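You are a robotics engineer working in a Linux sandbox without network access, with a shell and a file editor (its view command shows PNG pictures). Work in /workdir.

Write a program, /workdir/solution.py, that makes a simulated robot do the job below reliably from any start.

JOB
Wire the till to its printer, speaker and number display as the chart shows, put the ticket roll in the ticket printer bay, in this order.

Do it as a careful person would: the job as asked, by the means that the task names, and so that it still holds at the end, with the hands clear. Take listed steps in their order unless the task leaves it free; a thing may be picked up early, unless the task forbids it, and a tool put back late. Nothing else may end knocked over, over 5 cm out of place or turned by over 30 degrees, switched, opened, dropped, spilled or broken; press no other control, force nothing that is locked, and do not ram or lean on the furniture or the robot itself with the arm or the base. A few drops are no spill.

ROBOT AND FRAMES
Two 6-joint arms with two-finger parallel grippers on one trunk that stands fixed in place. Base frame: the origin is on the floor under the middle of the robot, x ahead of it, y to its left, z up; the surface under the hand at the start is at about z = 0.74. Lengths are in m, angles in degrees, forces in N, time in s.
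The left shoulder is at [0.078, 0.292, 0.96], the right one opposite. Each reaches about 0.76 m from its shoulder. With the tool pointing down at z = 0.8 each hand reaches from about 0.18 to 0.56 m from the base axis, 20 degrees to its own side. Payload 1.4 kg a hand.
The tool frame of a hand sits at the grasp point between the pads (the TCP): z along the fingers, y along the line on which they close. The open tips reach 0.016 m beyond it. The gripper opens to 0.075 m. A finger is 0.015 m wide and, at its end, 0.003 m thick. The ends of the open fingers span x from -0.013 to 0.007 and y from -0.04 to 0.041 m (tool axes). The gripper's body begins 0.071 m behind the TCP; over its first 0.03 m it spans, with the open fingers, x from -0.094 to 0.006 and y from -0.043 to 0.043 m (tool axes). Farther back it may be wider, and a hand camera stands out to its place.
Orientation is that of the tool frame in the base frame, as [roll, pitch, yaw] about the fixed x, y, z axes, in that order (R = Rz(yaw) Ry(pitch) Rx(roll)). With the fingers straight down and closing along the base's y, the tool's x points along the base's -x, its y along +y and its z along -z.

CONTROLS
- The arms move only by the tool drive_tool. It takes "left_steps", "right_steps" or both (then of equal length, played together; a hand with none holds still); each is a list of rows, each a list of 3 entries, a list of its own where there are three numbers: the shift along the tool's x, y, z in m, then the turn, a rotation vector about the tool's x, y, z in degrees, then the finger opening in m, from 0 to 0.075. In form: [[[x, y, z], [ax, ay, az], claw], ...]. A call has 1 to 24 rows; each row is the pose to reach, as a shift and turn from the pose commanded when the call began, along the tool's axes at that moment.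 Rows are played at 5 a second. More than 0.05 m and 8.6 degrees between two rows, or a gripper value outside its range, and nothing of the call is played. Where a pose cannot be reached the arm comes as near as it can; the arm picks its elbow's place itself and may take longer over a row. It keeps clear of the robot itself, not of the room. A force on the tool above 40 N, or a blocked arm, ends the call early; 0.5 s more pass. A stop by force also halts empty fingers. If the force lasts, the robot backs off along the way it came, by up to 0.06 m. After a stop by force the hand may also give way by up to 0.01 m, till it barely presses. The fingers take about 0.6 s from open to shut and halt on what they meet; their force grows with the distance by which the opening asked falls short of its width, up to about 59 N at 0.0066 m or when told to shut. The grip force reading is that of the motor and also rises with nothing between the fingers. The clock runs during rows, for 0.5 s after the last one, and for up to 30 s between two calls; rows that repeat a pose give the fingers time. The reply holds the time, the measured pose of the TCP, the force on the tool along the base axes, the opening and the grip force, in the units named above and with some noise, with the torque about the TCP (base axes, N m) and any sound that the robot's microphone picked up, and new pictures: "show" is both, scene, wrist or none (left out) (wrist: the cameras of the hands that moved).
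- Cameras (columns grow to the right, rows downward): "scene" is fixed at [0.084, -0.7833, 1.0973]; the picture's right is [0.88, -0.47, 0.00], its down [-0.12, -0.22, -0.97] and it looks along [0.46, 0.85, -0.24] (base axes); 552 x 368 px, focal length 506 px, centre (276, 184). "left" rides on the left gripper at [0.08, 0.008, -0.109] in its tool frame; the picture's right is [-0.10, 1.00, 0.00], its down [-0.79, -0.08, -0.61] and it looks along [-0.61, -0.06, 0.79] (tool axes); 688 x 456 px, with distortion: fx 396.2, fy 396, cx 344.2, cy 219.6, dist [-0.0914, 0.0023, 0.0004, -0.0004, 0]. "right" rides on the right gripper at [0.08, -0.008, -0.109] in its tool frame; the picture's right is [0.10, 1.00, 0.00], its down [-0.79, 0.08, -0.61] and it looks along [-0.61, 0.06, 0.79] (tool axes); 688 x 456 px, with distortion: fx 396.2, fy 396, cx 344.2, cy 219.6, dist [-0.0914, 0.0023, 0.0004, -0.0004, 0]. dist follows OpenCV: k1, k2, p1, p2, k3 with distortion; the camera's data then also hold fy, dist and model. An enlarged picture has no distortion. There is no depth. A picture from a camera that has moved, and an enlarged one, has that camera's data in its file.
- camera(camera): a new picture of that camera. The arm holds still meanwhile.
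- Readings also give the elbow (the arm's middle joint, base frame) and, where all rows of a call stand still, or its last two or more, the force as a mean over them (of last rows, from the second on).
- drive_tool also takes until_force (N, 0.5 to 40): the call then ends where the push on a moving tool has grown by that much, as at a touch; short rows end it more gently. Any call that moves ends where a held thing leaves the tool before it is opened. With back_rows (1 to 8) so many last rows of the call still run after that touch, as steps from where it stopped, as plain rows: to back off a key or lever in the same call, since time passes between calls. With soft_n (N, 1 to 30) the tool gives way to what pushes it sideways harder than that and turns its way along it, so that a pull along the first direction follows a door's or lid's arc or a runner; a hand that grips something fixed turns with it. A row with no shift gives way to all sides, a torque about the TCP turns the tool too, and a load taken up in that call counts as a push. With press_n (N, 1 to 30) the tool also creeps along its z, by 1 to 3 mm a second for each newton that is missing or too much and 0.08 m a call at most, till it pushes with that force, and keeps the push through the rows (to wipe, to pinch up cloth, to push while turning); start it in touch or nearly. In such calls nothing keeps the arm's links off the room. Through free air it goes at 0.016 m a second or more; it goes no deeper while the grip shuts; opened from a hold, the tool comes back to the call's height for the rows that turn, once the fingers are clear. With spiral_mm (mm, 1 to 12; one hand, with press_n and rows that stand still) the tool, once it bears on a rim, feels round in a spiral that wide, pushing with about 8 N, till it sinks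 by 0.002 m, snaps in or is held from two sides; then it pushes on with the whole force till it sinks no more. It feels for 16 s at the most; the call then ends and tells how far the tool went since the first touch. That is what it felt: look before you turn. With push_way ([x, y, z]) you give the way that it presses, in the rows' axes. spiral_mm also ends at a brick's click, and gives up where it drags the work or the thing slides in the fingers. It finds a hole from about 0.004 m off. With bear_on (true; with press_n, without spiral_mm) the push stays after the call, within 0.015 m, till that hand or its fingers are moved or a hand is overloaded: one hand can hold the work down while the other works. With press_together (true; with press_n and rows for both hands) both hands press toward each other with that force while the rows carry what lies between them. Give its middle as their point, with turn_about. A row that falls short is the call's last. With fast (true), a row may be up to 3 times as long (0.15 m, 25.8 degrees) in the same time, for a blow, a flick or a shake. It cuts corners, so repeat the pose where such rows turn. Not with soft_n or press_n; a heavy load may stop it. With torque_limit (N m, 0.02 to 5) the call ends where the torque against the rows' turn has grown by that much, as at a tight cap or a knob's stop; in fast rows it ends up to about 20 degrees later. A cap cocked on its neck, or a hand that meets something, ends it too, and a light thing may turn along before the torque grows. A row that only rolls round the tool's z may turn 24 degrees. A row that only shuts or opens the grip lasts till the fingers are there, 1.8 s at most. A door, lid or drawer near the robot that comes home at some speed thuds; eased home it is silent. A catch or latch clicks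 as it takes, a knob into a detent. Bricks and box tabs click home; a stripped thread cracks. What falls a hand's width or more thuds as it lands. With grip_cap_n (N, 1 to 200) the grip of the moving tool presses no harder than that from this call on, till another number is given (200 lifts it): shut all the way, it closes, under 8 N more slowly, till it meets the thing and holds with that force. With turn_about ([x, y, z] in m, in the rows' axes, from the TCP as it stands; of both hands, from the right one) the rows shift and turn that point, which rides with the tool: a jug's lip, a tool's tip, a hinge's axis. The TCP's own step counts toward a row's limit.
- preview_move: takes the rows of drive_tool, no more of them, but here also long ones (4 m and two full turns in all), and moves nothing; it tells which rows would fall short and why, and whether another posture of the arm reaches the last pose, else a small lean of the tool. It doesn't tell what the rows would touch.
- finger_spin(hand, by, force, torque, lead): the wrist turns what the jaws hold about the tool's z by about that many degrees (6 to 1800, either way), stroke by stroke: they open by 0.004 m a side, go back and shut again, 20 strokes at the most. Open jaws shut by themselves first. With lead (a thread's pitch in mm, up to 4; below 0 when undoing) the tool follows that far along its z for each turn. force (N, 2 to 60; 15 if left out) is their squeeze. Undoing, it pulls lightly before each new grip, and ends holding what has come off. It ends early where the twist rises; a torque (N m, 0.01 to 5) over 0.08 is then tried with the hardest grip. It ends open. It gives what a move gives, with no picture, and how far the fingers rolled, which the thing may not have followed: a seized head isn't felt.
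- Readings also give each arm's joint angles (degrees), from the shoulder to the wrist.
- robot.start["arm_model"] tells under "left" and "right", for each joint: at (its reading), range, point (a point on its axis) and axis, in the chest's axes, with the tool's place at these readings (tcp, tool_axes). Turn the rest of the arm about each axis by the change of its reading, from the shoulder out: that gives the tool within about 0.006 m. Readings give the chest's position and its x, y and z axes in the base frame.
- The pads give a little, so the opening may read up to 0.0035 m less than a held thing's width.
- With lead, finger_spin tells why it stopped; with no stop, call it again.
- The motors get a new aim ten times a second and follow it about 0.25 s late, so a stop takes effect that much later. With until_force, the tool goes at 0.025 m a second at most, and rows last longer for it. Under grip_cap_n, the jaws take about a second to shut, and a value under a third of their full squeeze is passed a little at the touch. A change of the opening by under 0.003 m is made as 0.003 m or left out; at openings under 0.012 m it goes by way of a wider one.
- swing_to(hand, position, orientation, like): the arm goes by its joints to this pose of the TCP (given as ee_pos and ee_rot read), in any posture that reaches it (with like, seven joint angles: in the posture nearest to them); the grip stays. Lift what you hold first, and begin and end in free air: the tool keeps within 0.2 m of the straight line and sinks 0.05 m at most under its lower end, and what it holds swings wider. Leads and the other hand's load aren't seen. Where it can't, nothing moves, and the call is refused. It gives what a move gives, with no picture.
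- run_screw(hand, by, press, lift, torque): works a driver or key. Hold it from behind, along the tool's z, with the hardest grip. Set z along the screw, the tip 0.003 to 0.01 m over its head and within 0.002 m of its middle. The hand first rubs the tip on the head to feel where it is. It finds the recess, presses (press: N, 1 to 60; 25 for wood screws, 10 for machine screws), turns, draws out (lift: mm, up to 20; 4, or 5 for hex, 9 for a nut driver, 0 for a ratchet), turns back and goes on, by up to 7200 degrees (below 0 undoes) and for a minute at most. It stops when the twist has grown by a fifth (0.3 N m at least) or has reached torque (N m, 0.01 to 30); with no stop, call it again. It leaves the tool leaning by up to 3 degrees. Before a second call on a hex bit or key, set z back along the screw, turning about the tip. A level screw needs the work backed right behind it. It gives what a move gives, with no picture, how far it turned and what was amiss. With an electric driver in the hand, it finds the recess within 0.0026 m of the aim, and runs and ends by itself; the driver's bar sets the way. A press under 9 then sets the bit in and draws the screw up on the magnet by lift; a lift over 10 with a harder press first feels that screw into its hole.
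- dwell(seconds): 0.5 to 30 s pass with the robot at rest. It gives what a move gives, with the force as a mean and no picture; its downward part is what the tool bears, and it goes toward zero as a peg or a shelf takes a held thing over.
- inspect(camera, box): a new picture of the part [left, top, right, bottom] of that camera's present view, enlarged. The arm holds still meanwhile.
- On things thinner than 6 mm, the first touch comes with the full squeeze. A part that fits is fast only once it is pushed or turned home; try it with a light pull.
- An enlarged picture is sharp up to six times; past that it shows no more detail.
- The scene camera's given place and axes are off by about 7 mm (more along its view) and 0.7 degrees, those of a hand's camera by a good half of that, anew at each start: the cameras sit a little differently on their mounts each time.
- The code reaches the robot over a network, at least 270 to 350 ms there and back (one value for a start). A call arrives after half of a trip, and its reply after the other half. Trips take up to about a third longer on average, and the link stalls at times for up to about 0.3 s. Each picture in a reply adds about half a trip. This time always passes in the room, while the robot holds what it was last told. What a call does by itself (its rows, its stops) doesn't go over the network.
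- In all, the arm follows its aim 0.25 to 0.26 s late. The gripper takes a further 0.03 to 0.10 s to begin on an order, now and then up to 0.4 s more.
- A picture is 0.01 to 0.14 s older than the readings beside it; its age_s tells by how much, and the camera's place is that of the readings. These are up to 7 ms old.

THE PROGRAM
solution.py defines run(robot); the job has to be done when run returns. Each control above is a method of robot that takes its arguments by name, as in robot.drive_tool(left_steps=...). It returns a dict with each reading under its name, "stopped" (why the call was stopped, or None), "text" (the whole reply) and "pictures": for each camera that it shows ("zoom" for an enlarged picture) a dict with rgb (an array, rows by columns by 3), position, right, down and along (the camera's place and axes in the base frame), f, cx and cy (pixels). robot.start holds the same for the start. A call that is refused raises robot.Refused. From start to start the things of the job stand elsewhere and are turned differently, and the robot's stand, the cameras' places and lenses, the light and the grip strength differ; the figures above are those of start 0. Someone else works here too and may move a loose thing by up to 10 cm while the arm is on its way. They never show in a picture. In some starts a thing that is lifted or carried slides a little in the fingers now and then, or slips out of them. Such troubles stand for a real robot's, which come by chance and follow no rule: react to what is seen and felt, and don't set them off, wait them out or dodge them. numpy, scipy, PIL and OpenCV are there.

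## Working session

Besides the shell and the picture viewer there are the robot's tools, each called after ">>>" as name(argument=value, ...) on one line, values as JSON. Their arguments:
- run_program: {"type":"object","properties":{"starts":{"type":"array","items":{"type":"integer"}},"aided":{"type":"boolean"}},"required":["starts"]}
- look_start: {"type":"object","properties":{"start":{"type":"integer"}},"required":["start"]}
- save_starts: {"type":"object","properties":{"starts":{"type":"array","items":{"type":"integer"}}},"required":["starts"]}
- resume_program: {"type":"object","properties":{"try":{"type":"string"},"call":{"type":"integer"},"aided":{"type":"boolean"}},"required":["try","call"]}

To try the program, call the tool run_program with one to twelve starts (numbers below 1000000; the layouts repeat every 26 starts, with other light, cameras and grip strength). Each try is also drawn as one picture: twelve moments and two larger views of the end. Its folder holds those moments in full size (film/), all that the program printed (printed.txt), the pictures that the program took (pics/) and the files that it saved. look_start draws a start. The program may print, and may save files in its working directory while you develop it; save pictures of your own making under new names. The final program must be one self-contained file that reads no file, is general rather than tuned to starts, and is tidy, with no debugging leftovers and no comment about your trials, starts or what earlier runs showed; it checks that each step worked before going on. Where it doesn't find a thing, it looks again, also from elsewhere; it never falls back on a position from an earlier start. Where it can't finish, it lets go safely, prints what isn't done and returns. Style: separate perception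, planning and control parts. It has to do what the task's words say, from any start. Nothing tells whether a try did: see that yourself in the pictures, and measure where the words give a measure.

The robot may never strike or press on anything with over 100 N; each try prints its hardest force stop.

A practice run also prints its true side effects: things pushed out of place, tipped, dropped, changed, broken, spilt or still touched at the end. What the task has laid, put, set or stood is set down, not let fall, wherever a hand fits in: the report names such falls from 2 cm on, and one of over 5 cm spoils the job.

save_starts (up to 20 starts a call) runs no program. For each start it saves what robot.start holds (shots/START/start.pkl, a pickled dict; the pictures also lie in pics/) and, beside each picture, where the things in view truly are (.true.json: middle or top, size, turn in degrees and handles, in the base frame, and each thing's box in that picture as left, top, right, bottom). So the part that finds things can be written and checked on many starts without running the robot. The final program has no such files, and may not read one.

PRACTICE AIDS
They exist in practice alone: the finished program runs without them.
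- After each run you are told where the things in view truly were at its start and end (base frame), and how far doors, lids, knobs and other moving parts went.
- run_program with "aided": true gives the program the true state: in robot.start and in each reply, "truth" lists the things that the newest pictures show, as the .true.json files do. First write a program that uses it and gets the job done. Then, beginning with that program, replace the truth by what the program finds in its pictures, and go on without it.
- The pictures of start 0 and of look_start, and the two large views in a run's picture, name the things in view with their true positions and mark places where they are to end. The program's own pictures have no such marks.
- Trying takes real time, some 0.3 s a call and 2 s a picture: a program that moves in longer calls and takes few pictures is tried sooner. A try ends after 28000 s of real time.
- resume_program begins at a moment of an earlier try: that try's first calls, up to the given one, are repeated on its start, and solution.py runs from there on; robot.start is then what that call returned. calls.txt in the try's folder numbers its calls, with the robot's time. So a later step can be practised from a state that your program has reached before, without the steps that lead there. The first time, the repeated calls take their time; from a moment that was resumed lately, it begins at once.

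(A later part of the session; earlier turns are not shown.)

```bash
cd /workdir && cat src/40_world.py src/50_outlines.py src/55_roll.py
```

```text
def match_fingertip(picture, tool, side, opening, reach):
    """Seeks a finger's end against a lighter ground; gives its tip in the tool frame and its pixel."""
    corners = finger_end(side, opening)
    outline = picture.pixels(carry(tool, corners))
    tip = corners[:4].mean(axis=0)
    expected = picture.pixels(carry(tool, tip))
    scale = picture.focal[0] * MM / np.linalg.norm(tip - CAMERA_AT)
    low, size = np.round(expected - np.array([8, 4]) * scale), np.round(np.array([16, 13]) * scale).astype(int)
    model = np.ones(size[::-1] * 4, np.float32)
    hull = cv2.convexHull(np.round((((outline - low) + 0.5) * 4 - 0.5) * 16).astype(np.int32))
    cv2.fillConvexPoly(model, hull, 0.0, shift=4)
    model = cv2.GaussianBlur(cv2.resize(model, tuple(size.tolist()), interpolation=cv2.INTER_AREA), (0, 0), 0.7)
    pad = int(reach * scale)
    grid = np.stack(np.meshgrid(*[np.arange(-pad, n + pad) for n in size]), axis=-1) + low
    found = peak(cv2.matchTemplate(picture.sample(picture.rgb.max(axis=2), grid), model, cv2.TM_CCOEFF_NORMED))
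    if found is None or found[1] < 0.88:
        return None
    return tip, expected + found[0] - pad


def yellowness(picture):
    rgb = cv2.GaussianBlur(picture.rgb, (0, 0), 1.5) + 1
    cast = np.median(rgb / rgb.mean(axis=2, keepdims=True), axis=(0, 1))
    rgb = rgb / cast
    brightness = rgb.max(axis=2)
    return (rgb[..., :2].min(axis=2) - rgb[..., 2]) / (brightness + 10), brightness / np.median(brightness)


def find_row(pictures):
    """Rough pose of the row of devices: where the cream, yellow and black boxes fit the colours best."""
    maps = []
    for picture in pictures:
        yellow, bright = yellowness(picture)
        cream, gold, dark = (yellow > 0.13) & (yellow < 0.47), yellow >= 0.47, (bright < 0.62) & (yellow < 0.13)
        grey = ~(cream | gold | dark)
        black = 0.5 * dark - 0.7 * grey
        looks = {"till": 1.0 * cream - grey, "speaker": 2.0 * gold - grey, "printer": black, "display": black}
        maps.append({d: cv2.GaussianBlur(m.astype(np.float32), (0, 0), 3) for d, m in looks.items()})
    inner = {}
    for device, boxes in SOLIDS.items():
        box = np.add(boxes[0], np.tile([0.012, -0.012], 3))
        counts = (4, 4, 2) if device == "till" else (2, 2, 3)
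        lines = [np.linspace(box[2 * i], box[2 * i + 1], n) for i, n in enumerate(counts)]
        inner[device] = np.array(list(itertools.product(*lines))) + (0, ROW[device], 0)

    def best(xs, ys, headings):
        places = np.array([(x, y, 0) for x in xs for y in ys])
        results = []
        for heading in headings:
            score = np.zeros(len(places))
            for (picture, looks), device in itertools.product(zip(pictures, maps), DEVICES):
                points = places[:, None] + carry(level_frame(0, 0, heading), inner[device])
                pixels = picture.pixels(points)
                seen = picture.holds(pixels) & ((points - picture.pose[:3, 3]) @ picture.pose[:3, 2] > 0.05)
                score += (picture.sample(looks[device], pixels) * seen).sum(axis=1)
            results.append((score.max(), *places[score.argmax(), :2], heading))
        return max(results)

    _, x, y, heading = best(np.arange(0.2, 0.8, 0.025), np.arange(-0.6, 0.6, 0.025), np.arange(-72, 73, 8) * DEG)
    near = np.linspace(-1, 1, 9)
    score, x, y, heading = best(x + 0.03 * near, y + 0.03 * near, heading + 10 * DEG * near)
    return level_frame(x, y, heading), score


class Bearings:
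    """One hand's estimate of where the devices stand, and of how it and its camera differ from their readings.

    An iterated Kalman filter over the devices' places, the joints' steady offsets, their play, which
    changes as the arm moves, and the error of the camera's mount. An offset of the first joint only
    turns all that this hand sees and does alike, so it is left at zero.
    """
    SPREADS = {"offset": np.array([0.01, 1.5, 1.5, 3.5, 1.5, 1.5]) * DEG,
               "play": np.array([0.28, 0.15, 0.15, 0.25, 0.25, 0.35]) * DEG,
               "mount": np.array([7 * MM, 5 * MM, 8 * MM, 0.5 * DEG, 0.5 * DEG, 0.5 * DEG]),
               **{device: np.array([0.03, 0.04, 8 * DEG]) for device in DEVICES}}

    def __init__(self, kinematics, row):
        self.kinematics = kinematics
        ends = np.cumsum([len(s) for s in self.SPREADS.values()])
        self.part = {name: np.arange(end - len(s), end) for (name, s), end in zip(self.SPREADS.items(), ends)}
        self.state = np.zeros(ends[-1])
        self.covariance = np.diag(np.concatenate(list(self.SPREADS.values())) ** 2)
        self.joints = self.read = self.slip = None
        self.found, self.studied = set(), set()
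        self.fingers_seen = False
        for device in DEVICES:
            self.expect(device, row @ frame(None, (0, ROW[device], 0)))

    def expect(self, device, pose):
        """Forgets what is known of a device, but for a rough place."""
        self.state[self.part[device]] = (*pose[:2, 3], heading_of(pose))
        self.blend(device, 0.0, self.SPREADS[device])
        self.found.discard(device)
        self.studied.discard(device)

    def learn_from(self, other):
        for device in other.found - self.found:
            self.expect(device, other.device(device))

    def blend(self, name, keep, spread):
        """Keeps a share of what is known about a part of the state and adds fresh uncertainty."""
        part, keep = self.part[name], np.broadcast_to(keep, len(spread))
        self.covariance[part] *= keep[:, None]
        self.covariance[:, part] *= keep
        self.covariance[part, part] += np.square(spread)

    def note_reading(self, read, joints):
        if self.joints is not None:
            keep = np.exp(-np.abs(joints - self.joints) / (0.5 * DEG))
            self.state[self.part["play"]] *= keep
            self.blend("play", keep, self.SPREADS["play"] * np.sqrt(1 - keep ** 2))
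        self.read, self.joints = read, joints
        self.slip = read @ inverse(self.kinematics.chain(joints)[0])

    def device(self, name, state=None):
        return level_frame(*(self.state if state is None else state)[self.part[name]])

    def socket(self, port):
        """Frame at the mouth of a socket, x pointing into it."""
        area = FACES[port.device].sockets[port.lead.device]
        return self.device(port.device) @ frame(None, face_points(np.add(area[:2], area[2:]) / 2, SOCKET_PROUD))

    def seat(self):
        """The roll's pose in the printer's bay."""
        return self.device("printer") @ frame(None, ROLL_SEAT)

    def clearance(self, points):
        """Distance of each point from the nearest device; negative inside one."""
        distances = []
        for device, boxes in SOLIDS.items():
            local = carry(inverse(self.device(device)), points)
            distances += [box_distance(local, box) for box in boxes]
        return np.min(distances, axis=0)

    def hides(self, eye, point):
        return self.clearance(np.linspace(eye, point, 60)).min() < 0

    def joint_errors(self, state=None):
        state = self.state if state is None else state
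        return state[self.part["offset"]] + state[self.part["play"]]

    def tool(self, state=None):
        """Where the hand truly is."""
        return self.slip @ self.kinematics.chain(self.joints + self.joint_errors(state))[0]

    def mounted(self, on_tool, state=None):
        """Where a camera truly is that is said to sit thus on the tool."""
        state = self.state if state is None else state
        pivot = frame(None, CAMERA_AT)
        return self.tool(state) @ nudged(pivot, state[self.part["mount"]]) @ inverse(pivot) @ on_tool

    def camera(self, picture, state=None):
        return self.mounted(inverse(self.read) @ picture.read_pose, state)

    def solve(self, picture, sightings, noise, start):
        """The state and covariance that best explain sightings (owner, point, pixel), and who agrees."""
        owners = np.array([s[0] for s in sightings])
        points, pixels = (np.array([s[i] for s in sightings]) for i in (1, 2))
        noise = np.where(owners == "tool", 2 * noise, noise)[:, None]
        active = np.concatenate([part for name, part in self.part.items() if name not in DEVICES or name in owners])
        state = start.copy()

        def misfit(values):
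            trial = state.copy()
            trial[active] = values
            placed = np.empty_like(points)
            for owner in set(owners):
                pose = self.tool(trial) if owner == "tool" else self.device(owner, trial)
                placed[owners == owner] = carry(pose, points[owners == owner])
            return ((picture.pixels(placed, self.camera(picture, trial)) - pixels) / noise).ravel()

        prior = np.linalg.inv(self.covariance)
        for tolerance in (100, 30, 10, 4, 2.5, 2.5):
            error, slope = jacobian(misfit, state[active])
            distance = np.linalg.norm(error.reshape(-1, 2), axis=1)
            weight = np.repeat(1 / (1 + (distance / tolerance) ** 2) ** 2, 2)
            information, pull = prior.copy(), prior @ (state - self.state)
            information[np.ix_(active, active)] += slope.T @ (slope * weight[:, None])
            pull[active] += slope.T @ (weight * error)
            state -= np.linalg.solve(information, pull)
        return state, np.linalg.inv(information), distance < 4

    def doubts(self, picture):
        """For each device, how far it may be from where this camera expects it."""
        def places(state):
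            view = inverse(self.camera(picture, state))
            return np.concatenate([carry(view @ self.device(d, state), (0, 0, SOCKET_V * MM)) for d in DEVICES])

        slopes = np.split(jacobian(places, self.state)[1], len(DEVICES))
        return {d: np.sqrt(np.linalg.eigvalsh(s @ self.covariance @ s.T)[-1]) for d, s in zip(DEVICES, slopes)}

    def search(self, picture, device):
        """Sightings of a device's labels, sought widely and at several distances."""
        best = []
        for depth, twist in itertools.product(np.arange(-0.06, 0.061, 0.02), (-8 * DEG, 0, 8 * DEG)):
            pose = nudged(self.device(device), (depth, 0, 0, 0, 0, twist))
            found = [match_area(picture, device, pose, area, 60, 0.6) for area in FACES[device].landmarks]
            found = [f for f in found if f and f[2] > 0.66]
            best = max(best, found, key=lambda group: sum(f[2] - 0.5 for f in group))
        return [(device, *f[:2]) for f in best]

    def sightings(self, picture, state, device, areas, reach, least_score, least_scale):
        pose = self.device(device, state)
        matches = [match_area(picture, device, pose, area, reach, least_scale) for area in areas]
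        return [(device, *match[:2]) for match in matches if match and match[2] > least_score]

    def fingertips(self, picture, opening):
        if opening < OPEN - 0.5 * MM or not picture.lens.any():
            return []
        tips = [match_fingertip(picture, self.tool(), side, OPEN, 3 if self.fingers_seen else 16) for side in (-1, 1)]
        return [("tool", *tip) for tip in tips] if all(tips) else []

    def observe(self, picture, opening):
        """Takes in a picture of the hand's camera and sets its pose. Gives the marks that it confirmed."""
        self.blend("till", 1.0, np.array([0.3 * MM, 0.3 * MM, 0.05 * DEG]))
        state = self.state
        picture.pose = self.camera(picture)
        noise = 0.25 if picture.lens.any() else 0.4
        tips, doubts, rough = self.fingertips(picture, opening), self.doubts(picture), []
        for device, face in FACES.items():
            if doubts[device] < 6 * MM:
                rough += self.sightings(picture, state, device, face.landmarks, 16, 0.66, 0.6)
            elif picture.lens.any():
                rough += self.search(picture, device)
        sure = {device for device in DEVICES if doubts[device] < 2 * MM}
        if rough:
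            state = self.solve(picture, tips + rough, 1.5 * picture.focal[0] / 400, state)[0]
        for reach, slack in ((3.4, 3), (1.6, 1)):
            picture.pose, seen = self.camera(picture, state), list(tips)
            for device in sure | {s[0] for s in rough}:
                letters = self.sightings(picture, state, device, FACES[device].letters, reach, 0.8, 1.1)
                if len(letters) >= 5 or device in sure:
                    seen += letters + self.sightings(picture, state, device, FACES[device].marks, reach, 0.8, 1.1)
            if not seen:
                picture.pose = self.camera(picture)
                return []
            state, covariance, agree = self.solve(picture, seen, noise * slack, state)
        self.state, self.covariance = state, (covariance + covariance.T) / 2
        picture.pose = self.camera(picture)
        seen = [s for s, ok in zip(seen, agree) if ok]
        self.fingers_seen |= sum(s[0] == "tool" for s in seen) == 2
        self.found |= {device for device in DEVICES if sum(s[0] == device for s in seen) >= 5}
        return [s for s in seen if s[0] != "tool"]

    def glimpse(self, picture, port, opening, reach):
        """Takes in what shows of a socket's label between the shut fingers. Tells whether it was made out."""
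        device, pose, to_tool = port.device, self.device(port.device), inverse(self.tool())
        area = FACES[device].sockets[port.lead.device]
        places = (area[0] + area[2]) / 2 + np.arange(-20, 20, 0.5)
        rows = LABEL_V - 7, LABEL_V + 6.5
        free = [past_fingers(carry(to_tool @ pose, face_points(np.c_[places, np.full(len(places), v)])),
                             carry(to_tool, picture.pose[:3, 3]), opening, 0.7 * MM) for v in rows]
        places = places[free[0] & free[1]]
        if len(places) < 10:
            return False
        match = match_glimpse(picture, device, pose, (places[0], rows[0], places[-1], rows[1]), reach)
        if match is None or match[2] < 0.85:
            return False
        self.state, self.covariance, _ = self.solve(picture, [(device, *match[:2])], 0.5, self.state)
        picture.pose = self.camera(picture)
        picture.marks.append((device, *match[:2]))
        return True


# ======================================================================================
# Perception: plugs
# ======================================================================================

def tint(picture, colour):
    """How much more of the colour each pixel has than grey, cream or yellow would."""
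    red, green, blue = np.moveaxis(picture.rgb, 2, 0)
    return {"blue": lambda: blue - np.maximum(red, green),
            "green": lambda: green - np.maximum(red, blue),
            "red": lambda: 0.7 * (red - 2 * green + np.minimum(green, blue))}[colour]()


def tinted(picture, colour):
    """The tint as a share of the brightness."""
    return tint(picture, colour) / (picture.rgb.max(axis=2) + 12)


def hull_outline(corners, eye, rounding, spacing):
    """Points and outward normals along the outline of a rounded convex body, as seen from the eye."""
    ahead = unit(corners.mean(axis=0) - eye)
    across = unit(np.cross(ahead, np.eye(3)[np.abs(ahead).argmin()]))
    local = (corners - eye) @ np.c_[across, np.cross(ahead, across), ahead]
    order = cv2.convexHull((local[:, :2] / local[:, 2:]).astype(np.float32), returnPoints=False).ravel()
    starts, ends = corners[order], corners[np.roll(order, -1)]
    sides = unit(np.cross(starts - eye, ends - eye))
    sides *= -np.sign(sides @ ahead)[:, None]
    points, normals = [], []
    for start, end, before, side in zip(starts, ends, np.roll(sides, 1, axis=0), sides):
        bend = int(rounding * np.linalg.norm(side - before) / spacing + 0.5)
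        run = int(np.linalg.norm(np.cross(end - start, ahead)) / spacing + 0.5)
        points += [np.tile(start, (bend, 1)), np.linspace(start, end, 2 * run + 1)[1::2]]
        normals += [unit(np.linspace(before, side, 2 * bend + 1)[1::2]), np.tile(side, (run, 1))]
    points, normals = np.vstack(points), np.vstack(normals)
    return points + rounding * normals, normals


def plug_outline(lead, eye):
    """Points and outward normals along the outline of a plug's body and boot, in its frame."""
    r = lead.rounding
    core = box_corners((r - lead.length, -r, r - lead.width / 2, lead.width / 2 - r,
                        r - lead.height / 2, lead.height / 2 - r))
    body, body_normals = hull_outline(core, eye, r, 0.7 * MM)
    share = np.linspace(0, 1, 12)
    axis = np.outer(-lead.length - share * lead.boot, (1, 0, 0))
    radii = np.interp(share, (0, 1), lead.boot_radii)
    stub = np.vstack([axis, axis[-1] - np.outer(np.arange(1, 6), (1.5 * MM, 0, 0))])
    off_stub = np.linalg.norm(np.cross(unit(body - eye)[:, None], stub - eye), axis=2)
    free = (off_stub > np.pad(radii, (0, 5), "edge") + 0.7 * MM).all(axis=1)
    side = unit(np.cross((1, 0, 0), eye))
    boot_normals = np.repeat([side, -side], len(axis) - 2, axis=0)
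    boot = np.tile(axis[1:-1], (2, 1)) + boot_normals * np.tile(radii[1:-1], 2)[:, None]
    depth = np.linalg.norm(body - eye, axis=1).mean()
    beyond = (eye + unit(boot - eye) * depth) @ body_normals.T - np.sum(body * body_normals, axis=1)
    clear = beyond.max(axis=1) > 1.0 * MM
    return np.vstack([body[free], boot[clear]]), np.vstack([body_normals[free], boot_normals[clear]])


def seek_edges(picture, image, pixels, ways, reach, least_step):
    """How far along each way (pixels) the image falls most steeply, and whether it does so clearly."""
    step = max(0.5, reach / 12)
    offsets = np.arange(-reach - 3 * step, reach + 3.01 * step, step)
    lines = picture.sample(image, pixels[:, None] + offsets[:, None] * ways[:, None])
    fall = -ndimage.gaussian_filter1d(lines, 1.6, axis=1, order=1, mode="nearest")
    nearness = np.exp(-0.5 * (offsets / reach) ** 2)
    at = np.clip((fall * nearness).argmax(axis=1), 1, len(offsets) - 2)
    rows = np.arange(len(at))
    before, best, after = fall[rows, at - 1], fall[rows, at], fall[rows, at + 1]
    fine = 0.5 * (before - after) / np.minimum(before - 2 * best + after, -1e-9)
    inner, outer = lines[rows, np.maximum(at - 4, 0)], lines[rows, np.minimum(at + 4, len(offsets) - 1)]
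    clear = (inner - outer > least_step) & (np.abs(fine) < 1) & picture.holds(pixels, margin=2)
    return offsets[at] + np.clip(fine, -1, 1) * step, clear, inner, outer


def fit_outline(picture, outline, edges, pose, spread, reaches, guess=None):
    """Moves a body until its outline lies on the picture's edges.

    outline(pose) gives its points and normals, edges(pixels, ways, reach) the offsets of the edges
    and which were found. The body is taken to lie within the spread (a step's six parts) of the
    pose. Gives its pose and the share of the outline that the picture confirms.
    """
    step = np.zeros(6) if guess is None else gap(pose, guess)
    share = 0.0
    for reach in reaches:
        placed = nudged(pose, step)
        points, normals = outline(placed)
        pixels = picture.pixels(carry(placed, points))
        ways = picture.pixels(carry(placed, points + normals * MM)) - pixels
        scale = np.median(np.linalg.norm(ways, axis=1))
        ways = unit(ways)
        offsets, found = edges(pixels, ways, max(reach / MM * scale, 1.5))
        if found.sum() < 10:
            return placed, 0.0
        points, ways, goals = points[found], ways[found], (pixels + ways * offsets[:, None])[found]
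        noise = 0.3 + 0.1 * scale

        def misfit(trial):
            return np.sum((picture.pixels(carry(nudged(pose, trial), points)) - goals) * ways, axis=1) / noise

        for slack in (0.6, 0.3):
            error, slope = jacobian(misfit, step)
            weight = 1 / (1 + (error / max(slack * reach / MM * scale / noise, 1.0)) ** 2) ** 2
            information = slope.T @ (slope * weight[:, None]) + np.diag(spread ** -2.0)
            step = step - np.linalg.solve(information, slope.T @ (weight * error) + step / spread ** 2)
        share = (np.abs(misfit(step)) < 2).sum() / len(found)
    return nudged(pose, step), share


def fit_plug(picture, lead, pose, spread, reach, guess=None, fingers=None):
    """Fits a plug's outline; fingers gives the hand's pose and opening where it holds the plug."""
    image = tint(picture, lead.colour)

    def outline(placed):
        points, normals = plug_outline(lead, carry(inverse(placed), picture.pose[:3, 3]))
        if fingers is None:
            return points, normals
        to_tool = inverse(fingers[0])
        free = past_fingers(carry(to_tool @ placed, points), carry(to_tool, picture.pose[:3, 3]), fingers[1], 0.0)
        return points[free], normals[free]

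    def edges(pixels, ways, reach):
        offsets, clear, inner, outer = seek_edges(picture, image, pixels, ways, reach, 7)
        return offsets, clear & (outer < 0.6 * np.maximum(inner, 0)) & (inner > (10 if fingers is None else -25))

    reaches = np.geomspace(reach, 0.7 * MM, 5)
    return fit_outline(picture, outline, edges, pose, spread, reaches, guess)


LYING_SPREAD = np.array([0.02, 0.02, 1.5 * MM, 2 * DEG, 2 * DEG, 30 * DEG])
NEAR_SPREAD = np.array([8 * MM, 8 * MM, 4 * MM, 2 * DEG, 2 * DEG, 8 * DEG])
HELD_SPREAD = np.array([4 * MM, 2 * MM, 3 * MM, 1.5 * DEG, 6 * DEG, 1.5 * DEG])


def levelled(pose):
    return level_frame(*pose[:2, 3], heading_of(pose), pose[2, 3])


def lying_plugs(picture, lead, bearings):
    """The poses of the lead's plugs that lie on the table."""
    level, eye = TABLE_Z + lead.height / 2, picture.pose[:3, 3]
    mask = cv2.GaussianBlur(tinted(picture, lead.colour), (0, 0), 0.8) > 0.2
    mask = cv2.morphologyEx(mask.astype(np.uint8), cv2.MORPH_CLOSE, np.ones((3, 3), np.uint8))
    inside = cv2.distanceTransform(mask, cv2.DIST_L2, 5)
    rows, columns = np.nonzero(inside > 2)
    depth = (picture.on_level(np.c_[columns, rows], level) - eye) @ picture.pose[:3, 2]
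    thick = np.zeros(mask.shape, bool)
    thick[rows, columns] = (inside[rows, columns] * depth / picture.focal[0] > 4.6 * MM) & (depth < 0.7)
    labels, count = ndimage.label(thick)
    soft = cv2.GaussianBlur(mask.astype(np.float32), (0, 0), 1.0)
    neck = np.outer(np.linspace(0.2, 1.2, 6) * -lead.boot - lead.length, (1, 0, 0))
    plugs = []
    for row, column in ndimage.center_of_mass(thick, labels, np.arange(1, count + 1)):
        middle = picture.on_level((column, row), level)
        if bearings.hides(eye, middle):
            continue
        poses = [level_frame(*middle[:2], heading, level) @ frame(None, -lead.middle)
                 for heading in np.arange(0, 360, 12) * DEG]
        scores = []
        for pose in poses:
            points, normals = plug_outline(lead, carry(inverse(pose), eye))
            bands = points + normals * np.array([-1.5 * MM, 1.5 * MM])[:, None, None]
            scores.append(np.subtract(*picture.sample(soft, picture.pixels(carry(pose, bands))).mean(axis=1)))
        peaks = [i for i in np.argsort(scores)[::-1] if scores[i] >= max(0.25, *np.roll(scores, 1 - i)[:3])]
        fits = [fit_plug(picture, lead, poses[i], LYING_SPREAD, 4 * MM) for i in peaks[:3]]
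        fits = [(share, pose) for pose, share in fits if share > 0.65 and abs(pose[2, 3] - level - 2 * MM) < 9 * MM
                and picture.sample(soft, picture.pixels(carry(pose, neck[None]))).mean() > 0.6]
        if fits:
            plugs.append(levelled(max(fits, key=lambda fit: fit[0])[1]))
    return plugs


def lead_points(picture, lead):
    """Points on the table that show the lead's colour."""
    rows, columns = np.nonzero(cv2.GaussianBlur(tinted(picture, lead.colour), (0, 0), 0.8)[::2, ::2] > 0.2)
    return picture.on_level(2 * np.c_[columns, rows], TABLE_Z + 3 * MM)


def held_plug(picture, lead, tool, held, opening):
    """The pose of a plug in the fingers, in the tool frame, sought round the last known one; or None."""
    def fit(step):
        pose, share = fit_plug(picture, lead, last, HELD_SPREAD, 2.5 * MM, nudged(last, step), (tool, opening))
        return share - 0.04 * np.linalg.norm(gap(last, pose) / HELD_SPREAD), pose

    last = tool @ held
    score, pose = fit(np.zeros(6))
    if score < 0.75:
        slips = itertools.product((-5 * MM, 0, 5 * MM), (-3 * MM, 0, 3 * MM), (-12 * DEG, 0, 12 * DEG))
        score, pose = max((fit((x, 0, z, 0, pitch, 0)) for x, z, pitch in slips), key=lambda entry: entry[0])
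    return inverse(tool) @ pose if score > 0.55 else None


# ======================================================================================
# Perception: the ticket roll
# ======================================================================================

ROLL_SPREAD = np.array([0.02, 0.02, 3 * MM, 2 * DEG, 0.01 * DEG, 25 * DEG])
HELD_ROLL_SPREAD = np.array([6 * MM, 0.5 * MM, 6 * MM, 0.3 * DEG, 0.01 * DEG, 0.3 * DEG])


def whiteness(picture):
    """Each pixel's weakest colour, as a multiple of that of the table, which fills the picture's top."""
    rgb = cv2.GaussianBlur(picture.rgb, (0, 0), 0.7) + 1
    return (rgb / np.median(rgb[:len(rgb) // 3], axis=(0, 1))).min(axis=2)


def roll_outline(picture, pose):
    """Points and normals along the roll's edges: its outline, and the rim and core of the side that shows."""
    eye = carry(inverse(pose), picture.pose[:3, 3])
    points, normals = hull_outline(ROLL_RIMS, eye, 0.0, 2 * MM)
    if abs(eye[1]) - ROLL_WIDTH / 2 < 0.2 * np.linalg.norm(eye):
        return points, normals
    side = np.array([0, np.sign(eye[1]), 0])
    ring = np.insert(disc_outline(0, 0, 2, 72), 1, 0, axis=1)
    rim, core = ring[ring @ unit(eye * (1, 0, 1)) > 0.35], ring[::4]
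    on_side = np.vstack([rim * ROLL_RADIUS, core * ROLL_CORE]) + side * ROLL_WIDTH / 2
    along = np.cross(np.vstack([rim, core]), side)
    across = unit(np.cross(along, on_side - eye))
    across *= -np.sign(np.sum(across * np.vstack([rim, core]), axis=1))[:, None]
    return np.vstack([points, on_side]), np.vstack([normals, across])


def place_roll(picture, white, pose):
    """Shifts the roll on its level to where its edges best meet the picture's. Gives that pose and a score."""
    points, normals = roll_outline(picture, pose)
    shifts = np.array(list(itertools.product(*[np.arange(-24, 25, 3) * MM] * 2, [0])))
    inner, outer = (picture.sample(white, picture.pixels(carry(pose, points + normals * step) + shifts[:, None]))
                    for step in (-2 * MM, 2 * MM))
    scores = np.clip((inner - outer) / 0.25, -0.5, 1).mean(axis=1)
    return shifted(pose, shifts[scores.argmax()]), scores.max()


def fit_roll(picture, white, pose, spread, reach, fingers=None):
    """Fits the roll's outline; fingers gives the hand's pose and opening where it holds the roll."""
    def outline(placed):
        points, normals = roll_outline(picture, placed)
        if fingers is None:
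            return points, normals
        to_tool = inverse(fingers[0])
        free = past_fingers(carry(to_tool @ placed, points), carry(to_tool, picture.pose[:3, 3]), fingers[1], 0.0)
        return points[free], normals[free]

    def edges(pixels, ways, reach):
        offsets, clear, inner, _ = seek_edges(picture, white, pixels, ways, reach, 0.1)
        return offsets, clear & (inner > 0.6)

    return fit_outline(picture, outline, edges, pose, spread, np.geomspace(reach, 1.2 * MM, 5))


def standing_roll(picture, bearings):
    """The pose of the roll where it stands on its rim on the table or on its holder, or None."""
    level, eye = TABLE_Z + ROLL_RADIUS + 3 * MM, picture.pose[:3, 3]
    white = whiteness(picture)
    mask = ndimage.binary_fill_holes(white > 1.25)
    inside = cv2.distanceTransform(np.pad(mask, 1).astype(np.uint8), cv2.DIST_L2, 5)[1:-1, 1:-1]
    labels, count = ndimage.label((inside > 8) & (inside > 0.85 * ndimage.maximum_filter(inside, 31)))
    fits = []
    for row, column in ndimage.center_of_mass(inside, labels, np.arange(1, count + 1)):
        middle = picture.on_level((column, row), level)
        radius = inside[int(row), int(column)] * ((middle - eye) @ picture.pose[:3, 2]) / picture.focal[0]
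        behind = carry(inverse(bearings.device("printer")), middle)[0]
        if not 0.012 < radius < 0.04 or np.linalg.norm(middle - eye) > 0.7 or behind > 0.3 \
                or bearings.hides(eye, middle):
            continue
        places = [place_roll(picture, white, level_frame(*middle[:2], heading, level))
                  for heading in np.arange(0, 180, 12) * DEG]
        places.sort(key=lambda place: -place[1])
        fits += [fit_roll(picture, white, pose, ROLL_SPREAD, 4 * MM) for pose, score in places[:3] if score > 0.3]
    fits = [(pose, share) for pose, share in fits if share > 0.66 and abs(pose[2, 3] - level) < 0.035]
    return levelled(max(fits, key=lambda fit: fit[1])[0]) if fits else None


def roll_near(picture, pose, spread=ROLL_SPREAD, fingers=None):
    """The roll's pose if it is seen close to this one, else None."""
    pose, share = fit_roll(picture, whiteness(picture), pose, spread, 8 * MM, fingers)
    return pose if share > 0.5 else None
```

```bash
cd /workdir && cat src/70_planning.py src/80_control.py src/84_plugging.py
```

```text
# ======================================================================================
# Planning
# ======================================================================================

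@lru_cache(maxsize=None)
def hand_points(opening):
    """Points on the outside of the fingers, the gripper, the wrist and the camera, in the tool frame."""
    corners = np.array(FINGER_PROFILE)
    profile = np.vstack([np.linspace(a, b, 4, endpoint=False) for a, b in zip(corners, corners[1:])])
    thickness = np.interp(profile[:, 1], (-0.05, 0.016), (0.03, 0.003))
    fingers = [np.c_[profile[:, 0], side * (opening / 2 + outer * thickness), profile[:, 1]]
               for side in (-1, 1) for outer in (0, 1)]
    blocks = [np.array(list(itertools.product(*[np.linspace(*box[i:i + 2], 4) for i in (0, 2, 4)])))
              for box in HAND_BLOCKS]
    return np.vstack(fingers + blocks)


def plug_grip(tilt):
    """The hand in the frame of a plug that it holds by the back of the body, the fingertips low on its sides."""
    axes = tool_axes(0, tilt)
    tip = finger_end(1, 0)[:4] @ axes.T
    nose = np.interp(tilt, (0, 45 * DEG), (10 * MM, 14 * MM))
    return frame(axes, (-nose - tip[:, 0].max(), 0, -3.8 * MM - tip[:, 2].min()))


def roll_grip(tilt):
    """The hand in the frame of the roll, which it holds by the flat sides, just short of the core."""
    return frame(tool_axes(0, tilt)) @ frame(None, (-1 * MM, 0, -21 * MM))


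def turned_round(grip, lead):
    """The same grip, taken from the plug's other end."""
    return frame(turn(UP * np.pi), 2 * lead.middle) @ grip


def between(start, end, stride=0.04, swing=7.5 * DEG):
    """Poses in even steps from start (left out) to end."""
    step = gap(start, end)
    count = int(max(np.linalg.norm(step[:3]) / stride, np.linalg.norm(step[3:]) / swing)) + 1
    return [nudged(start, step * k / count) for k in range(1, count + 1)]


def through(start, corners, stride=0.04, swing=7.5 * DEG):
    return [pose for a, b in zip([start, *corners], corners) for pose in between(a, b, stride, swing)]


@dataclass
class Bench:
    """What both hands know of the table: the filled ports, points on the lying leads, and the roll's pose."""
    filled: set = field(default_factory=set)
    clutter: dict = field(default_factory=dict)
    roll: np.ndarray = None


class Planner:
    """Judges poses and finds ways for one hand."""

    def __init__(self, bearings, bench):
        self.bearings, self.kinematics, self.bench = bearings, bearings.kinematics, bench

    def room(self, points):
        """Distance of the points from the devices and from the other things that stand about."""
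        things = [(self.bearings.socket(port), port.lead.box) for port in self.bench.filled]
        if self.bench.roll is not None:
            things.append((self.bench.roll, ROLL_BOX))
        others = [box_distance(carry(inverse(pose), points), box).min() for pose, box in things]
        return min([self.bearings.clearance(points).min(), *others])

    def hand_room(self, pose, opening):
        return self.room(carry(pose, hand_points(round(opening, 3))))

    def joints(self, pose, near=None):
        """The joint readings that bring the hand truly to the pose, or None."""
        errors = self.bearings.joint_errors()
        near = self.bearings.joints if near is None else near
        joints = self.kinematics.solve(inverse(self.bearings.slip) @ pose, near + errors)
        if joints is None or self.kinematics.room(joints - errors) < 0.5 * DEG:
            return None
        return joints - errors

    def azimuth(self, point):
        """The heading from the shoulder to a point."""
        return np.arctan2(*(point[:2] - self.kinematics.points[0, :2])[::-1])

    def reaches(self, pose):
        """Whether the arm gets to the pose with some room left in each joint."""
        seed = np.r_[self.azimuth(pose[:3, 3]) * self.kinematics.axes[0, 2], np.radians([30, 100, 20, 90, 0])]
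        joints = self.joints(pose, seed)
        return joints is not None and self.kinematics.room(joints) > 3 * DEG and joints[2] > 25 * DEG

    def path(self, poses):
        """The joint readings as the arm goes through the poses, or None if it cannot."""
        path = [self.bearings.joints]
        for pose in poses:
            path.append(self.joints(pose, path[-1]))
            if path[-1] is None or np.abs(path[-1] - path[-2]).max() > 40 * DEG:
                return None
        return path[1:]

    def routes(self, goal, outside):
        """Corner poses of free ways to the goal for a hand with these outside points, the shortest first."""
        start = self.bearings.tool()

        def margins(pose):
            points = carry(pose, outside)
            return np.array([self.room(points), points[:, 2].min() - TABLE_Z])

        needed = np.minimum(0.02, np.minimum(margins(start), margins(goal)) - 2 * MM)
        back, low = -self.bearings.device("till")[:3, 0], min(start[2, 3], goal[2, 3])
        detours = itertools.product((0.0, 0.03, 0.06, 0.1, 0.16, 0.22), (0.0, 0.03, 0.07, -0.05, -0.1))
        for lift, retreat in sorted(detours, key=np.linalg.norm):
            vias = [shifted(end, back * retreat + UP * max(low + lift - end[2, 3], 0)) for end in (start, goal)]
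            corners = [via for via, end in zip(vias, (start, goal)) if not np.allclose(via, end)] + [goal]
            if all((margins(pose) > needed).all() for pose in through(start, corners, 0.015)) \
                    and self.path(through(start, corners)):
                yield corners

    def views(self, target, distance, headings=()):
        """Poses that show a point in the part of the picture that the fingers leave free."""
        row = heading_of(self.bearings.device("till"))
        for tilt, heading in itertools.product((10, -8, 25, -22, 38), (*headings, row, self.azimuth(target))):
            axes = tool_axes(heading, tilt * DEG)
            pose = frame(axes, target - axes @ (CAMERA_AT + distance * FREE_SIGHT))
            if self.hand_room(pose, OPEN) > 0.02 and self.reaches(pose) \
                    and not self.bearings.hides(carry(pose, CAMERA_AT), target):
                yield pose

    def face_views(self, port, back, height, tilt):
        """Poses that show a socket's label between the open fingers."""
        foot = self.bearings.socket(port)
        foot[2, 3] = TABLE_Z
        for swing, nearer in itertools.product((0, 25, -25, 45, -45), (0, 0.03)):
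            pose = foot @ frame(turn(UP * swing * DEG)) @ frame(tool_axes(0, tilt), (nearer - back, 0, height))
            if self.hand_room(pose, OPEN) > 0.012 and self.reaches(pose):
                yield pose

    def plugging_tilts(self, port):
        """The tilts with which the hand can bring a plug right home in the port, the smallest first."""
        socket = self.bearings.socket(port)
        for tilt in np.arange(36, 53, 4) * DEG:
            home = socket @ plug_grip(tilt)
            if self.hand_room(home, port.lead.width) > 8 * MM and self.reaches(home) \
                    and self.reaches(shifted(home, -0.035 * socket[:3, 0])):
                yield tilt

    def can_grasp(self, pose):
        return (self.hand_room(pose, PLUG_OPENING) > 5 * MM and self.reaches(pose)
                and self.reaches(shifted(pose, HOVER * UP)))

    def roll_grips(self, roll):
        """Poses of the hand on the roll, those with room to spare and an easy posture first."""
        poses = []
        for half_turn, tilt in itertools.product((0, np.pi), np.array([20, 5, 35, -10, 50, 60]) * DEG):
            pose = roll @ frame(turn(UP * half_turn)) @ roll_grip(tilt)
            room = self.hand_room(pose, OPEN)
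            if room > 4 * MM and self.reaches(pose) and self.reaches(nudged(pose, BACK_OFF)):
                skew = wrapped(heading_of(roll) + half_turn - self.azimuth(roll[:3, 3]))
                poses.append((abs(skew) + abs(tilt - 20 * DEG) - 100 * min(room, 0.015), pose))
        return [pose for _, pose in sorted(poses, key=lambda entry: entry[0])]

    def loading_tilts(self):
        """The tilts with which the hand can lower the roll into the bay."""
        for tilt in np.array([25, 35, 45, 55, 62]) * DEG:
            pose = self.bearings.seat() @ roll_grip(tilt)
            if self.reaches(pose) and self.reaches(shifted(pose, (BAY_DEPTH + 0.02) * UP)):
                yield tilt

    def staging_spots(self, port):
        """Poses in which to lay a plug down before its port: straight ahead and clear of other leads first."""
        socket = self.bearings.socket(port)
        socket[2, 3] = TABLE_Z + port.lead.height / 2
        others = np.vstack([np.full((1, 3), 9.0), *(p for lead, p in self.bench.clutter.items() if lead != port.lead)])
        spots = []
        for back, side, swing in itertools.product((0.07, 0.1, 0.13, 0.17), (0, 0.03, -0.03, 0.06, -0.06),
                                                   (0, 30, -30, 70, -70)):
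            spot = socket @ frame(turn(UP * swing * DEG), (-back, side, 0))
            free = box_distance(carry(inverse(spot), others), port.lead.box).min()
            spots.append((back + abs(side) + abs(swing) / 200 - 12 * min(free, 0.02), spot))
        return [spot for _, spot in sorted(spots, key=lambda entry: entry[0])]

    def parking(self):
        """A pose high up beside the shoulder, out of the other arm's way."""
        shoulder = self.kinematics.points[0]
        heading = np.sign(shoulder[1]) * 25 * DEG
        return frame(tool_axes(heading, 0), carry(level_frame(*shoulder[:2], heading), (0.26, 0, 0.28)))


PLUG_OPENING = 0.034
HOVER = 0.04
BACK_OFF = np.array([0, 0, -0.05, 0, 0, 0])


# ======================================================================================
# Control
# ======================================================================================

class Trouble(Exception):
    """A step did not work."""


# N m for each radian by which a joint trails its command.
STIFFNESS = np.array([300.0, 300.0, 300.0, 13.0, 13.0, 13.0])


class Arm:
    """Moves one hand, in true poses, and looks through its camera."""

    def __init__(self, robot, hand, row, bench):
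        self.robot, self.hand = robot, hand
        self.kinematics = Kinematics(robot.start, hand)
        self.bearings = Bearings(self.kinematics, row)
        self.planner = Planner(self.bearings, bench)
        self.opening, self.cargo, self.reply = OPEN, np.zeros((0, 3)), None
        self.note(robot.start)
        self.aim = self.bearings.read
        self.lens = self.take_in(robot.start["pictures"][hand])
        self.lens_on_tool = inverse(self.bearings.read) @ self.lens.read_pose

    def note(self, reply):
        self.reply = reply
        axes = Rotation.from_euler("xyz", self.reading("ee_rot"), degrees=True).as_matrix()
        joints = np.radians(self.reading("joint angles"))[self.kinematics.moving]
        self.bearings.note_reading(frame(axes, self.reading("ee_pos")), joints)

    def reading(self, name):
        return self.reply[f"{self.hand}_{name}"]

    @property
    def pose(self):
        return self.bearings.tool()

    def rows(self, aims):
        steps = [gap(self.aim, aim) for aim in aims]
        return {f"{self.hand}_steps": [[s[:3].tolist(), np.degrees(s[3:]).tolist(), self.opening] for s in steps]}

    def aim_for(self, joints):
        return self.bearings.slip @ self.kinematics.chain(joints)[0]

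    def lag(self):
        """How far each joint trails its command."""
        joints = self.kinematics.solve(inverse(self.bearings.slip) @ self.aim, self.bearings.joints)
        return np.zeros(6) if joints is None else joints - self.bearings.joints

    def strained(self):
        """Whether the hand is farther from its command than friction accounts for."""
        return np.linalg.norm(gap(self.bearings.read, self.aim) * (1, 1, 1, 0.2, 0.2, 0.2)) > 8 * MM

    def play(self, aims, **options):
        """Commands these poses, as they would read, one a row."""
        aims = through(self.aim, aims, 0.048, 8.3 * DEG)
        for first in range(0, len(aims), 24):
            part = aims[first:first + 24]
            self.note(self.robot.drive_tool(**self.rows(part), **options))
            self.aim = part[-1]
            hitch = self.reply["stopped"] or ("out of reach" in self.reply["text"] and "it fell short")
            if hitch:
                self.note(self.robot.dwell(seconds=1.0))
                self.aim = self.bearings.read
                raise Trouble(f"the {self.hand} arm did not get there: {hitch}")

    def follow(self, corners, stride=0.04):
        """Goes through the poses in straight lines."""
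        path = self.planner.path(through(self.pose, corners, stride))
        if path is None:
            raise Trouble(f"the {self.hand} arm cannot reach")
        lag = 0.0 if self.strained() else 0.5 * self.lag()
        self.play([self.aim_for(joints + lag) for joints in path + path[-1:]])
        if self.strained():
            self.aim = self.bearings.read

    def allows(self, corners):
        """Whether the robot would play the way through these poses in full."""
        path = self.planner.path(through(self.pose, corners))
        if path is None:
            return False
        picked = np.unique(np.linspace(0, len(path) - 1, 16).round().astype(int))
        return "fall short" not in self.robot.preview_move(**self.rows([self.aim_for(path[i]) for i in picked]))["text"]

    def way_to(self, goal, then=()):
        """Corner poses of a free way to the goal from which the arm can go on through further poses; or None."""
        width = self.reading("width")
        routes = self.planner.routes(goal, np.vstack([hand_points(round(width, 3)), self.cargo]))
        return next((corners for corners in itertools.islice(routes, 3) if self.allows([*corners, *then])), None)

    def go(self, goal, stride=0.04):
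        corners = self.way_to(goal)
        if corners is None:
            raise Trouble(f"no free way for the {self.hand} hand")
        self.follow(corners, stride)

    def go_to_any(self, goals):
        """Goes to the first of the poses that has a free way. Tells whether there was one."""
        corners = next(filter(None, map(self.way_to, itertools.islice(goals, 8))), None)
        if corners:
            self.follow(corners)
        return bool(corners)

    def press(self, poses, point, force):
        """Goes through the poses, bearing with a force (base axes) at a point of the hand.

        The joints are springs, so each is commanded beyond its place by as much as its share of the
        force bends it. The hand then keeps its place and its tilt while it pushes.
        """
        path = self.planner.path(poses)
        if path is None:
            raise Trouble(f"the {self.hand} arm cannot reach")
        force = force @ poses[0][:3, :3]
        bend = np.r_[force, np.cross(point, force)] @ self.kinematics.motion(path[0])[1] / STIFFNESS
        ramp = np.linspace(self.bearings.joints + self.lag(), path[0] + bend, 5)[1:-1]
        self.play([self.aim_for(joints) for joints in (*ramp, *np.add(path + path[-1:], bend))])

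    def park(self):
        goal = self.planner.parking()
        if np.linalg.norm(goal[:3, 3] - self.pose[:3, 3]) > 0.04:
            self.go(goal)

    def heard(self, sound):
        return any(line.startswith("heard") and sound in line for line in self.reply["text"].splitlines())

    def set_fingers(self, opening, **options):
        if opening != self.opening:
            self.opening = opening
            self.play([self.aim] * 3, **options)

    def look(self):
        self.play([self.aim], show="wrist")
        return self.take_in(self.reply["pictures"][self.hand])

    def look_closely(self, point, times=3.0):
        """An enlarged picture round a point."""
        half = self.lens.size / times / 2
        pixel = self.lens.pixels(point, self.bearings.mounted(self.lens_on_tool))
        middle = np.clip(pixel, half, self.lens.size - half)
        box = np.round(np.r_[middle - half, middle + half]).astype(int).tolist()
        return self.take_in(self.robot.inspect(camera=self.hand, box=box)["pictures"]["zoom"])

    def look_at(self, target, distance, headings=()):
        """A picture of a place on the table, or None if the hand cannot get a view of it."""
        if not self.go_to_any(self.planner.views(target, distance, headings)):
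            return None
        self.set_fingers(OPEN)
        return self.look()

    def study(self, port):
        """Measures where a port's device stands, from close by."""
        device, stations = port.device, [(0.14, 0.1, 10 * DEG), (0.1, 0.07, 35 * DEG)]
        self.set_fingers(OPEN)
        for station in stations[device in self.bearings.studied:] + stations * 2:
            if not self.go_to_any(self.planner.face_views(port, *station)):
                continue
            if sum(mark[0] == device for mark in self.look().marks) < 5:
                self.bearings.expect(device, self.bearings.device(device))
            elif station == stations[-1]:
                self.bearings.studied.add(device)
                return
        raise Trouble(f"the {self.hand} hand cannot make out the {device}")

    def take_in(self, data):
        picture = Picture(data)
        picture.marks = self.bearings.observe(picture, self.reading("width"))
        return picture


# How far the arm's links bend, unseen by its readings, for each newton of a push.
GIVE = 0.3 * MM


class Plugging:
    """One hand's work on the plug for one port."""

    def __init__(self, arm, port):
        self.arm, self.port, self.lead = arm, port, port.lead
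        self.planner, self.bearings = arm.planner, arm.bearings
        self.held = None

    @property
    def socket(self):
        return self.bearings.socket(self.port)

    def holding(self):
        return self.arm.opening == 0 and -4 * MM < self.arm.reading("width") - self.lead.width < 1.5 * MM

    def look_over(self, plug):
        """The plug's pose as seen from close by, where it lies or has been moved to."""
        middle = carry(plug, self.lead.middle)
        for distance, headings in ((0.2, [heading_of(plug)]), (0.28, [])):
            picture = self.arm.look_at(middle, distance, headings)
            plugs = survey(picture, self.lead, self.planner) if picture else []
            plugs = [p for p in plugs if np.linalg.norm(p[:3, 3] - plug[:3, 3]) < 0.06]
            if plugs:
                return min(plugs, key=lambda p: np.linalg.norm(p[:3, 3] - plug[:3, 3]))
        raise Trouble(f"the {self.lead.colour} plug is not where it was")

    def gets_to(self, pose):
        return self.planner.can_grasp(pose) and self.arm.way_to(shifted(pose, HOVER * UP), then=[pose]) is not None

    def plugging_grip(self, plug):
        """A grip that both takes the plug as it lies and brings it home, or None."""
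        grips = map(plug_grip, itertools.islice(self.planner.plugging_tilts(self.port), 2))
        return next((grip for grip in grips if self.gets_to(plug @ grip)), None)

    def pick(self, plug, grip):
        """Closes in on the plug by sight, grips it and lifts it."""
        arm = self.arm
        arm.go(shifted(plug @ grip, HOVER * UP))
        arm.set_fingers(PLUG_OPENING)
        for lift in (0.012, 0.0, 0.0, None):
            plug, share = fit_plug(arm.look(), self.lead, plug, NEAR_SPREAD, 4 * MM)
            if share < 0.5:
                raise Trouble(f"the {self.lead.colour} plug is not between the fingers")
            plug = levelled(plug)
            if lift is None or np.linalg.norm(gap(arm.pose, plug @ grip)[:3]) < 2.2 * MM:
                break
            arm.follow([shifted(plug @ grip, lift * UP)], 0.02)
        self.held = inverse(arm.pose) @ plug
        self.held[1, 3] = 0
        arm.set_fingers(0.0)
        if not self.holding():
            raise Trouble(f"the fingers did not close on the {self.lead.colour} plug alone")
        arm.cargo = carry(self.held, box_corners(self.lead.box))
        arm.follow([shifted(arm.pose, HOVER * UP)], 0.015)

    def release(self):
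        self.arm.set_fingers(self.lead.width + 0.014)
        self.held, self.arm.cargo = None, np.zeros((0, 3))

    def lay_down(self):
        """Lays the held plug down before its port and gives its pose."""
        for spot in self.planner.staging_spots(self.port):
            pose = spot @ inverse(self.held)
            if self.gets_to(pose):
                self.arm.go(shifted(pose, HOVER * UP), 0.025)
                lowest = carry(pose, np.vstack([self.arm.cargo, finger_end(1, self.lead.width)]))[:, 2].min()
                self.arm.follow([shifted(pose, UP * (TABLE_Z + 1 * MM - lowest))], 0.015)
                self.release()
                self.arm.follow([shifted(self.arm.pose, HOVER * UP)], 0.02)
                return spot
        raise Trouble(f"there is no place to lay the {self.lead.colour} plug")

    def relay(self, plug):
        """Moves a plug that lies badly to a better place, and gives that place."""
        grips = [plug_grip(tilt * DEG) for tilt in (15, 0, 30, -15, 45)]
        spots = self.planner.staging_spots(self.port)
        for grip in grips + [turned_round(grip, self.lead) for grip in grips]:
            if self.gets_to(plug @ grip) and any(self.planner.can_grasp(spot @ grip) for spot in spots):
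                self.pick(plug, grip)
                return self.lay_down()
        raise Trouble(f"the {self.arm.hand} hand cannot take the {self.lead.colour} plug")

    def hand_at(self, depth, aside=(0, 0)):
        """The hand's pose with the plug's point so deep in the socket."""
        return self.socket @ frame(None, (depth - self.lead.tip, *aside)) @ inverse(self.held)

    def offset(self):
        """Where the plug's point is in the socket's frame."""
        return carry(inverse(self.socket) @ self.arm.pose @ self.held, self.lead.point)

    def sight(self, wide):
        """Looks at the plug in the fingers and at the socket's label behind it."""
        arm, width = self.arm, self.arm.reading("width")
        if not self.holding():
            raise Trouble(f"the {self.lead.colour} plug has left the fingers")
        if wide:
            self.bearings.glimpse(arm.look(), self.port, width, 7)
        picture = arm.look_closely(carry(arm.pose @ self.held, (0, 0, 0.01)))
        self.bearings.glimpse(picture, self.port, width, 3)
        held = held_plug(picture, self.lead, arm.pose, self.held, width)
        if held is None:
            raise Trouble(f"the {self.lead.colour} plug has slid in the fingers")
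        self.held = held
        if self.planner.hand_room(self.hand_at(self.lead.tip), width) < 4 * MM:
            raise Trouble(f"the {self.lead.colour} plug is held too short to go home")

    def line_up(self, aside):
        for _ in range(3):
            self.arm.follow([self.hand_at(-4 * MM, aside)], 0.01)
            self.sight(wide=False)
            if np.linalg.norm(self.offset()[1:] - aside) < 1.2 * MM:
                return

    def push(self, depth, force, asides=((0, 0),)):
        """Pushes along the socket, aiming at this depth. Tells whether the plug snapped in."""
        poses = [self.hand_at(depth, aside) for aside in asides]
        self.arm.press(poses, carry(self.held, self.lead.point), force * self.socket[:3, 0])
        return self.arm.heard("snap")

    def enter(self, aside):
        """Slides the plug's tip into the socket, feeling round if it meets the rim. Tells whether it went in."""
        turns = np.linspace(0, 1, 19)
        spiral = np.c_[np.cos(6 * np.pi * turns), np.sin(6 * np.pi * turns)] * (1 + 3 * turns[:, None]) * MM
        self.push(0.0, 0, [aside])
        for asides in ([aside], [*(aside + spiral), aside]):
            if self.push(4 * MM, 4, asides) or self.push(10 * MM, 9, [aside]):
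                return True
            if self.offset()[0] - 9 * GIVE > 5.3 * MM:
                return True
        return False

    def push_home(self, most):
        """Pushes harder and harder till the plug snaps in. Tells whether it then stands a light pull."""
        home = self.lead.tip + 1 * MM
        snapped = any(self.push(home, force) for force in range(12, most + 1, 3))
        self.push(home, -3)
        holds = self.offset()[0] > self.lead.tip - (3 * MM if snapped else 0)
        self.push(home, 0)
        return holds

    def insert(self):
        self.arm.go(self.hand_at(-0.02), 0.025)
        self.sight(wide=True)
        for attempt, aside in enumerate(np.array([(0, 0), (0, 0), (0, -1.5), (1.5, 0), (-1.5, 0), (0, 1.5)]) * MM):
            self.line_up(aside)
            if (self.enter(aside) or attempt > 1) and self.push_home(21 if attempt < 3 else 24):
                self.release()
                self.planner.bench.filled.add(self.port)
                return self.arm.follow([shifted(self.arm.pose, 0.03 * UP - 0.02 * self.socket[:3, 0])], 0.02)
            self.push(-8 * MM, 0)
            self.sight(wide=True)
        raise Trouble(f"the {self.lead.colour} plug does not go home")

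    def plug_in(self, plug):
        for _ in range(4):
            plug = self.look_over(plug)
            grip = self.plugging_grip(plug)
            if grip is not None:
                self.pick(plug, grip)
                return self.insert()
            plug = self.relay(plug)
        raise Trouble(f"the {self.lead.colour} plug cannot be brought to lie well")

    def let_go(self):
        """After trouble: lays down what is held, opens the fingers and lifts the hand."""
        arm = self.arm
        if self.held is not None and arm.reading("width") > 6 * MM and arm.pose[2, 3] > TABLE_Z + 0.03:
            if np.linalg.norm(self.offset()) < 0.025:
                self.push(-0.015, 0)
            self.lay_down()
        else:
            self.release()
            arm.follow([shifted(arm.pose, HOVER * UP)], 0.02)
```

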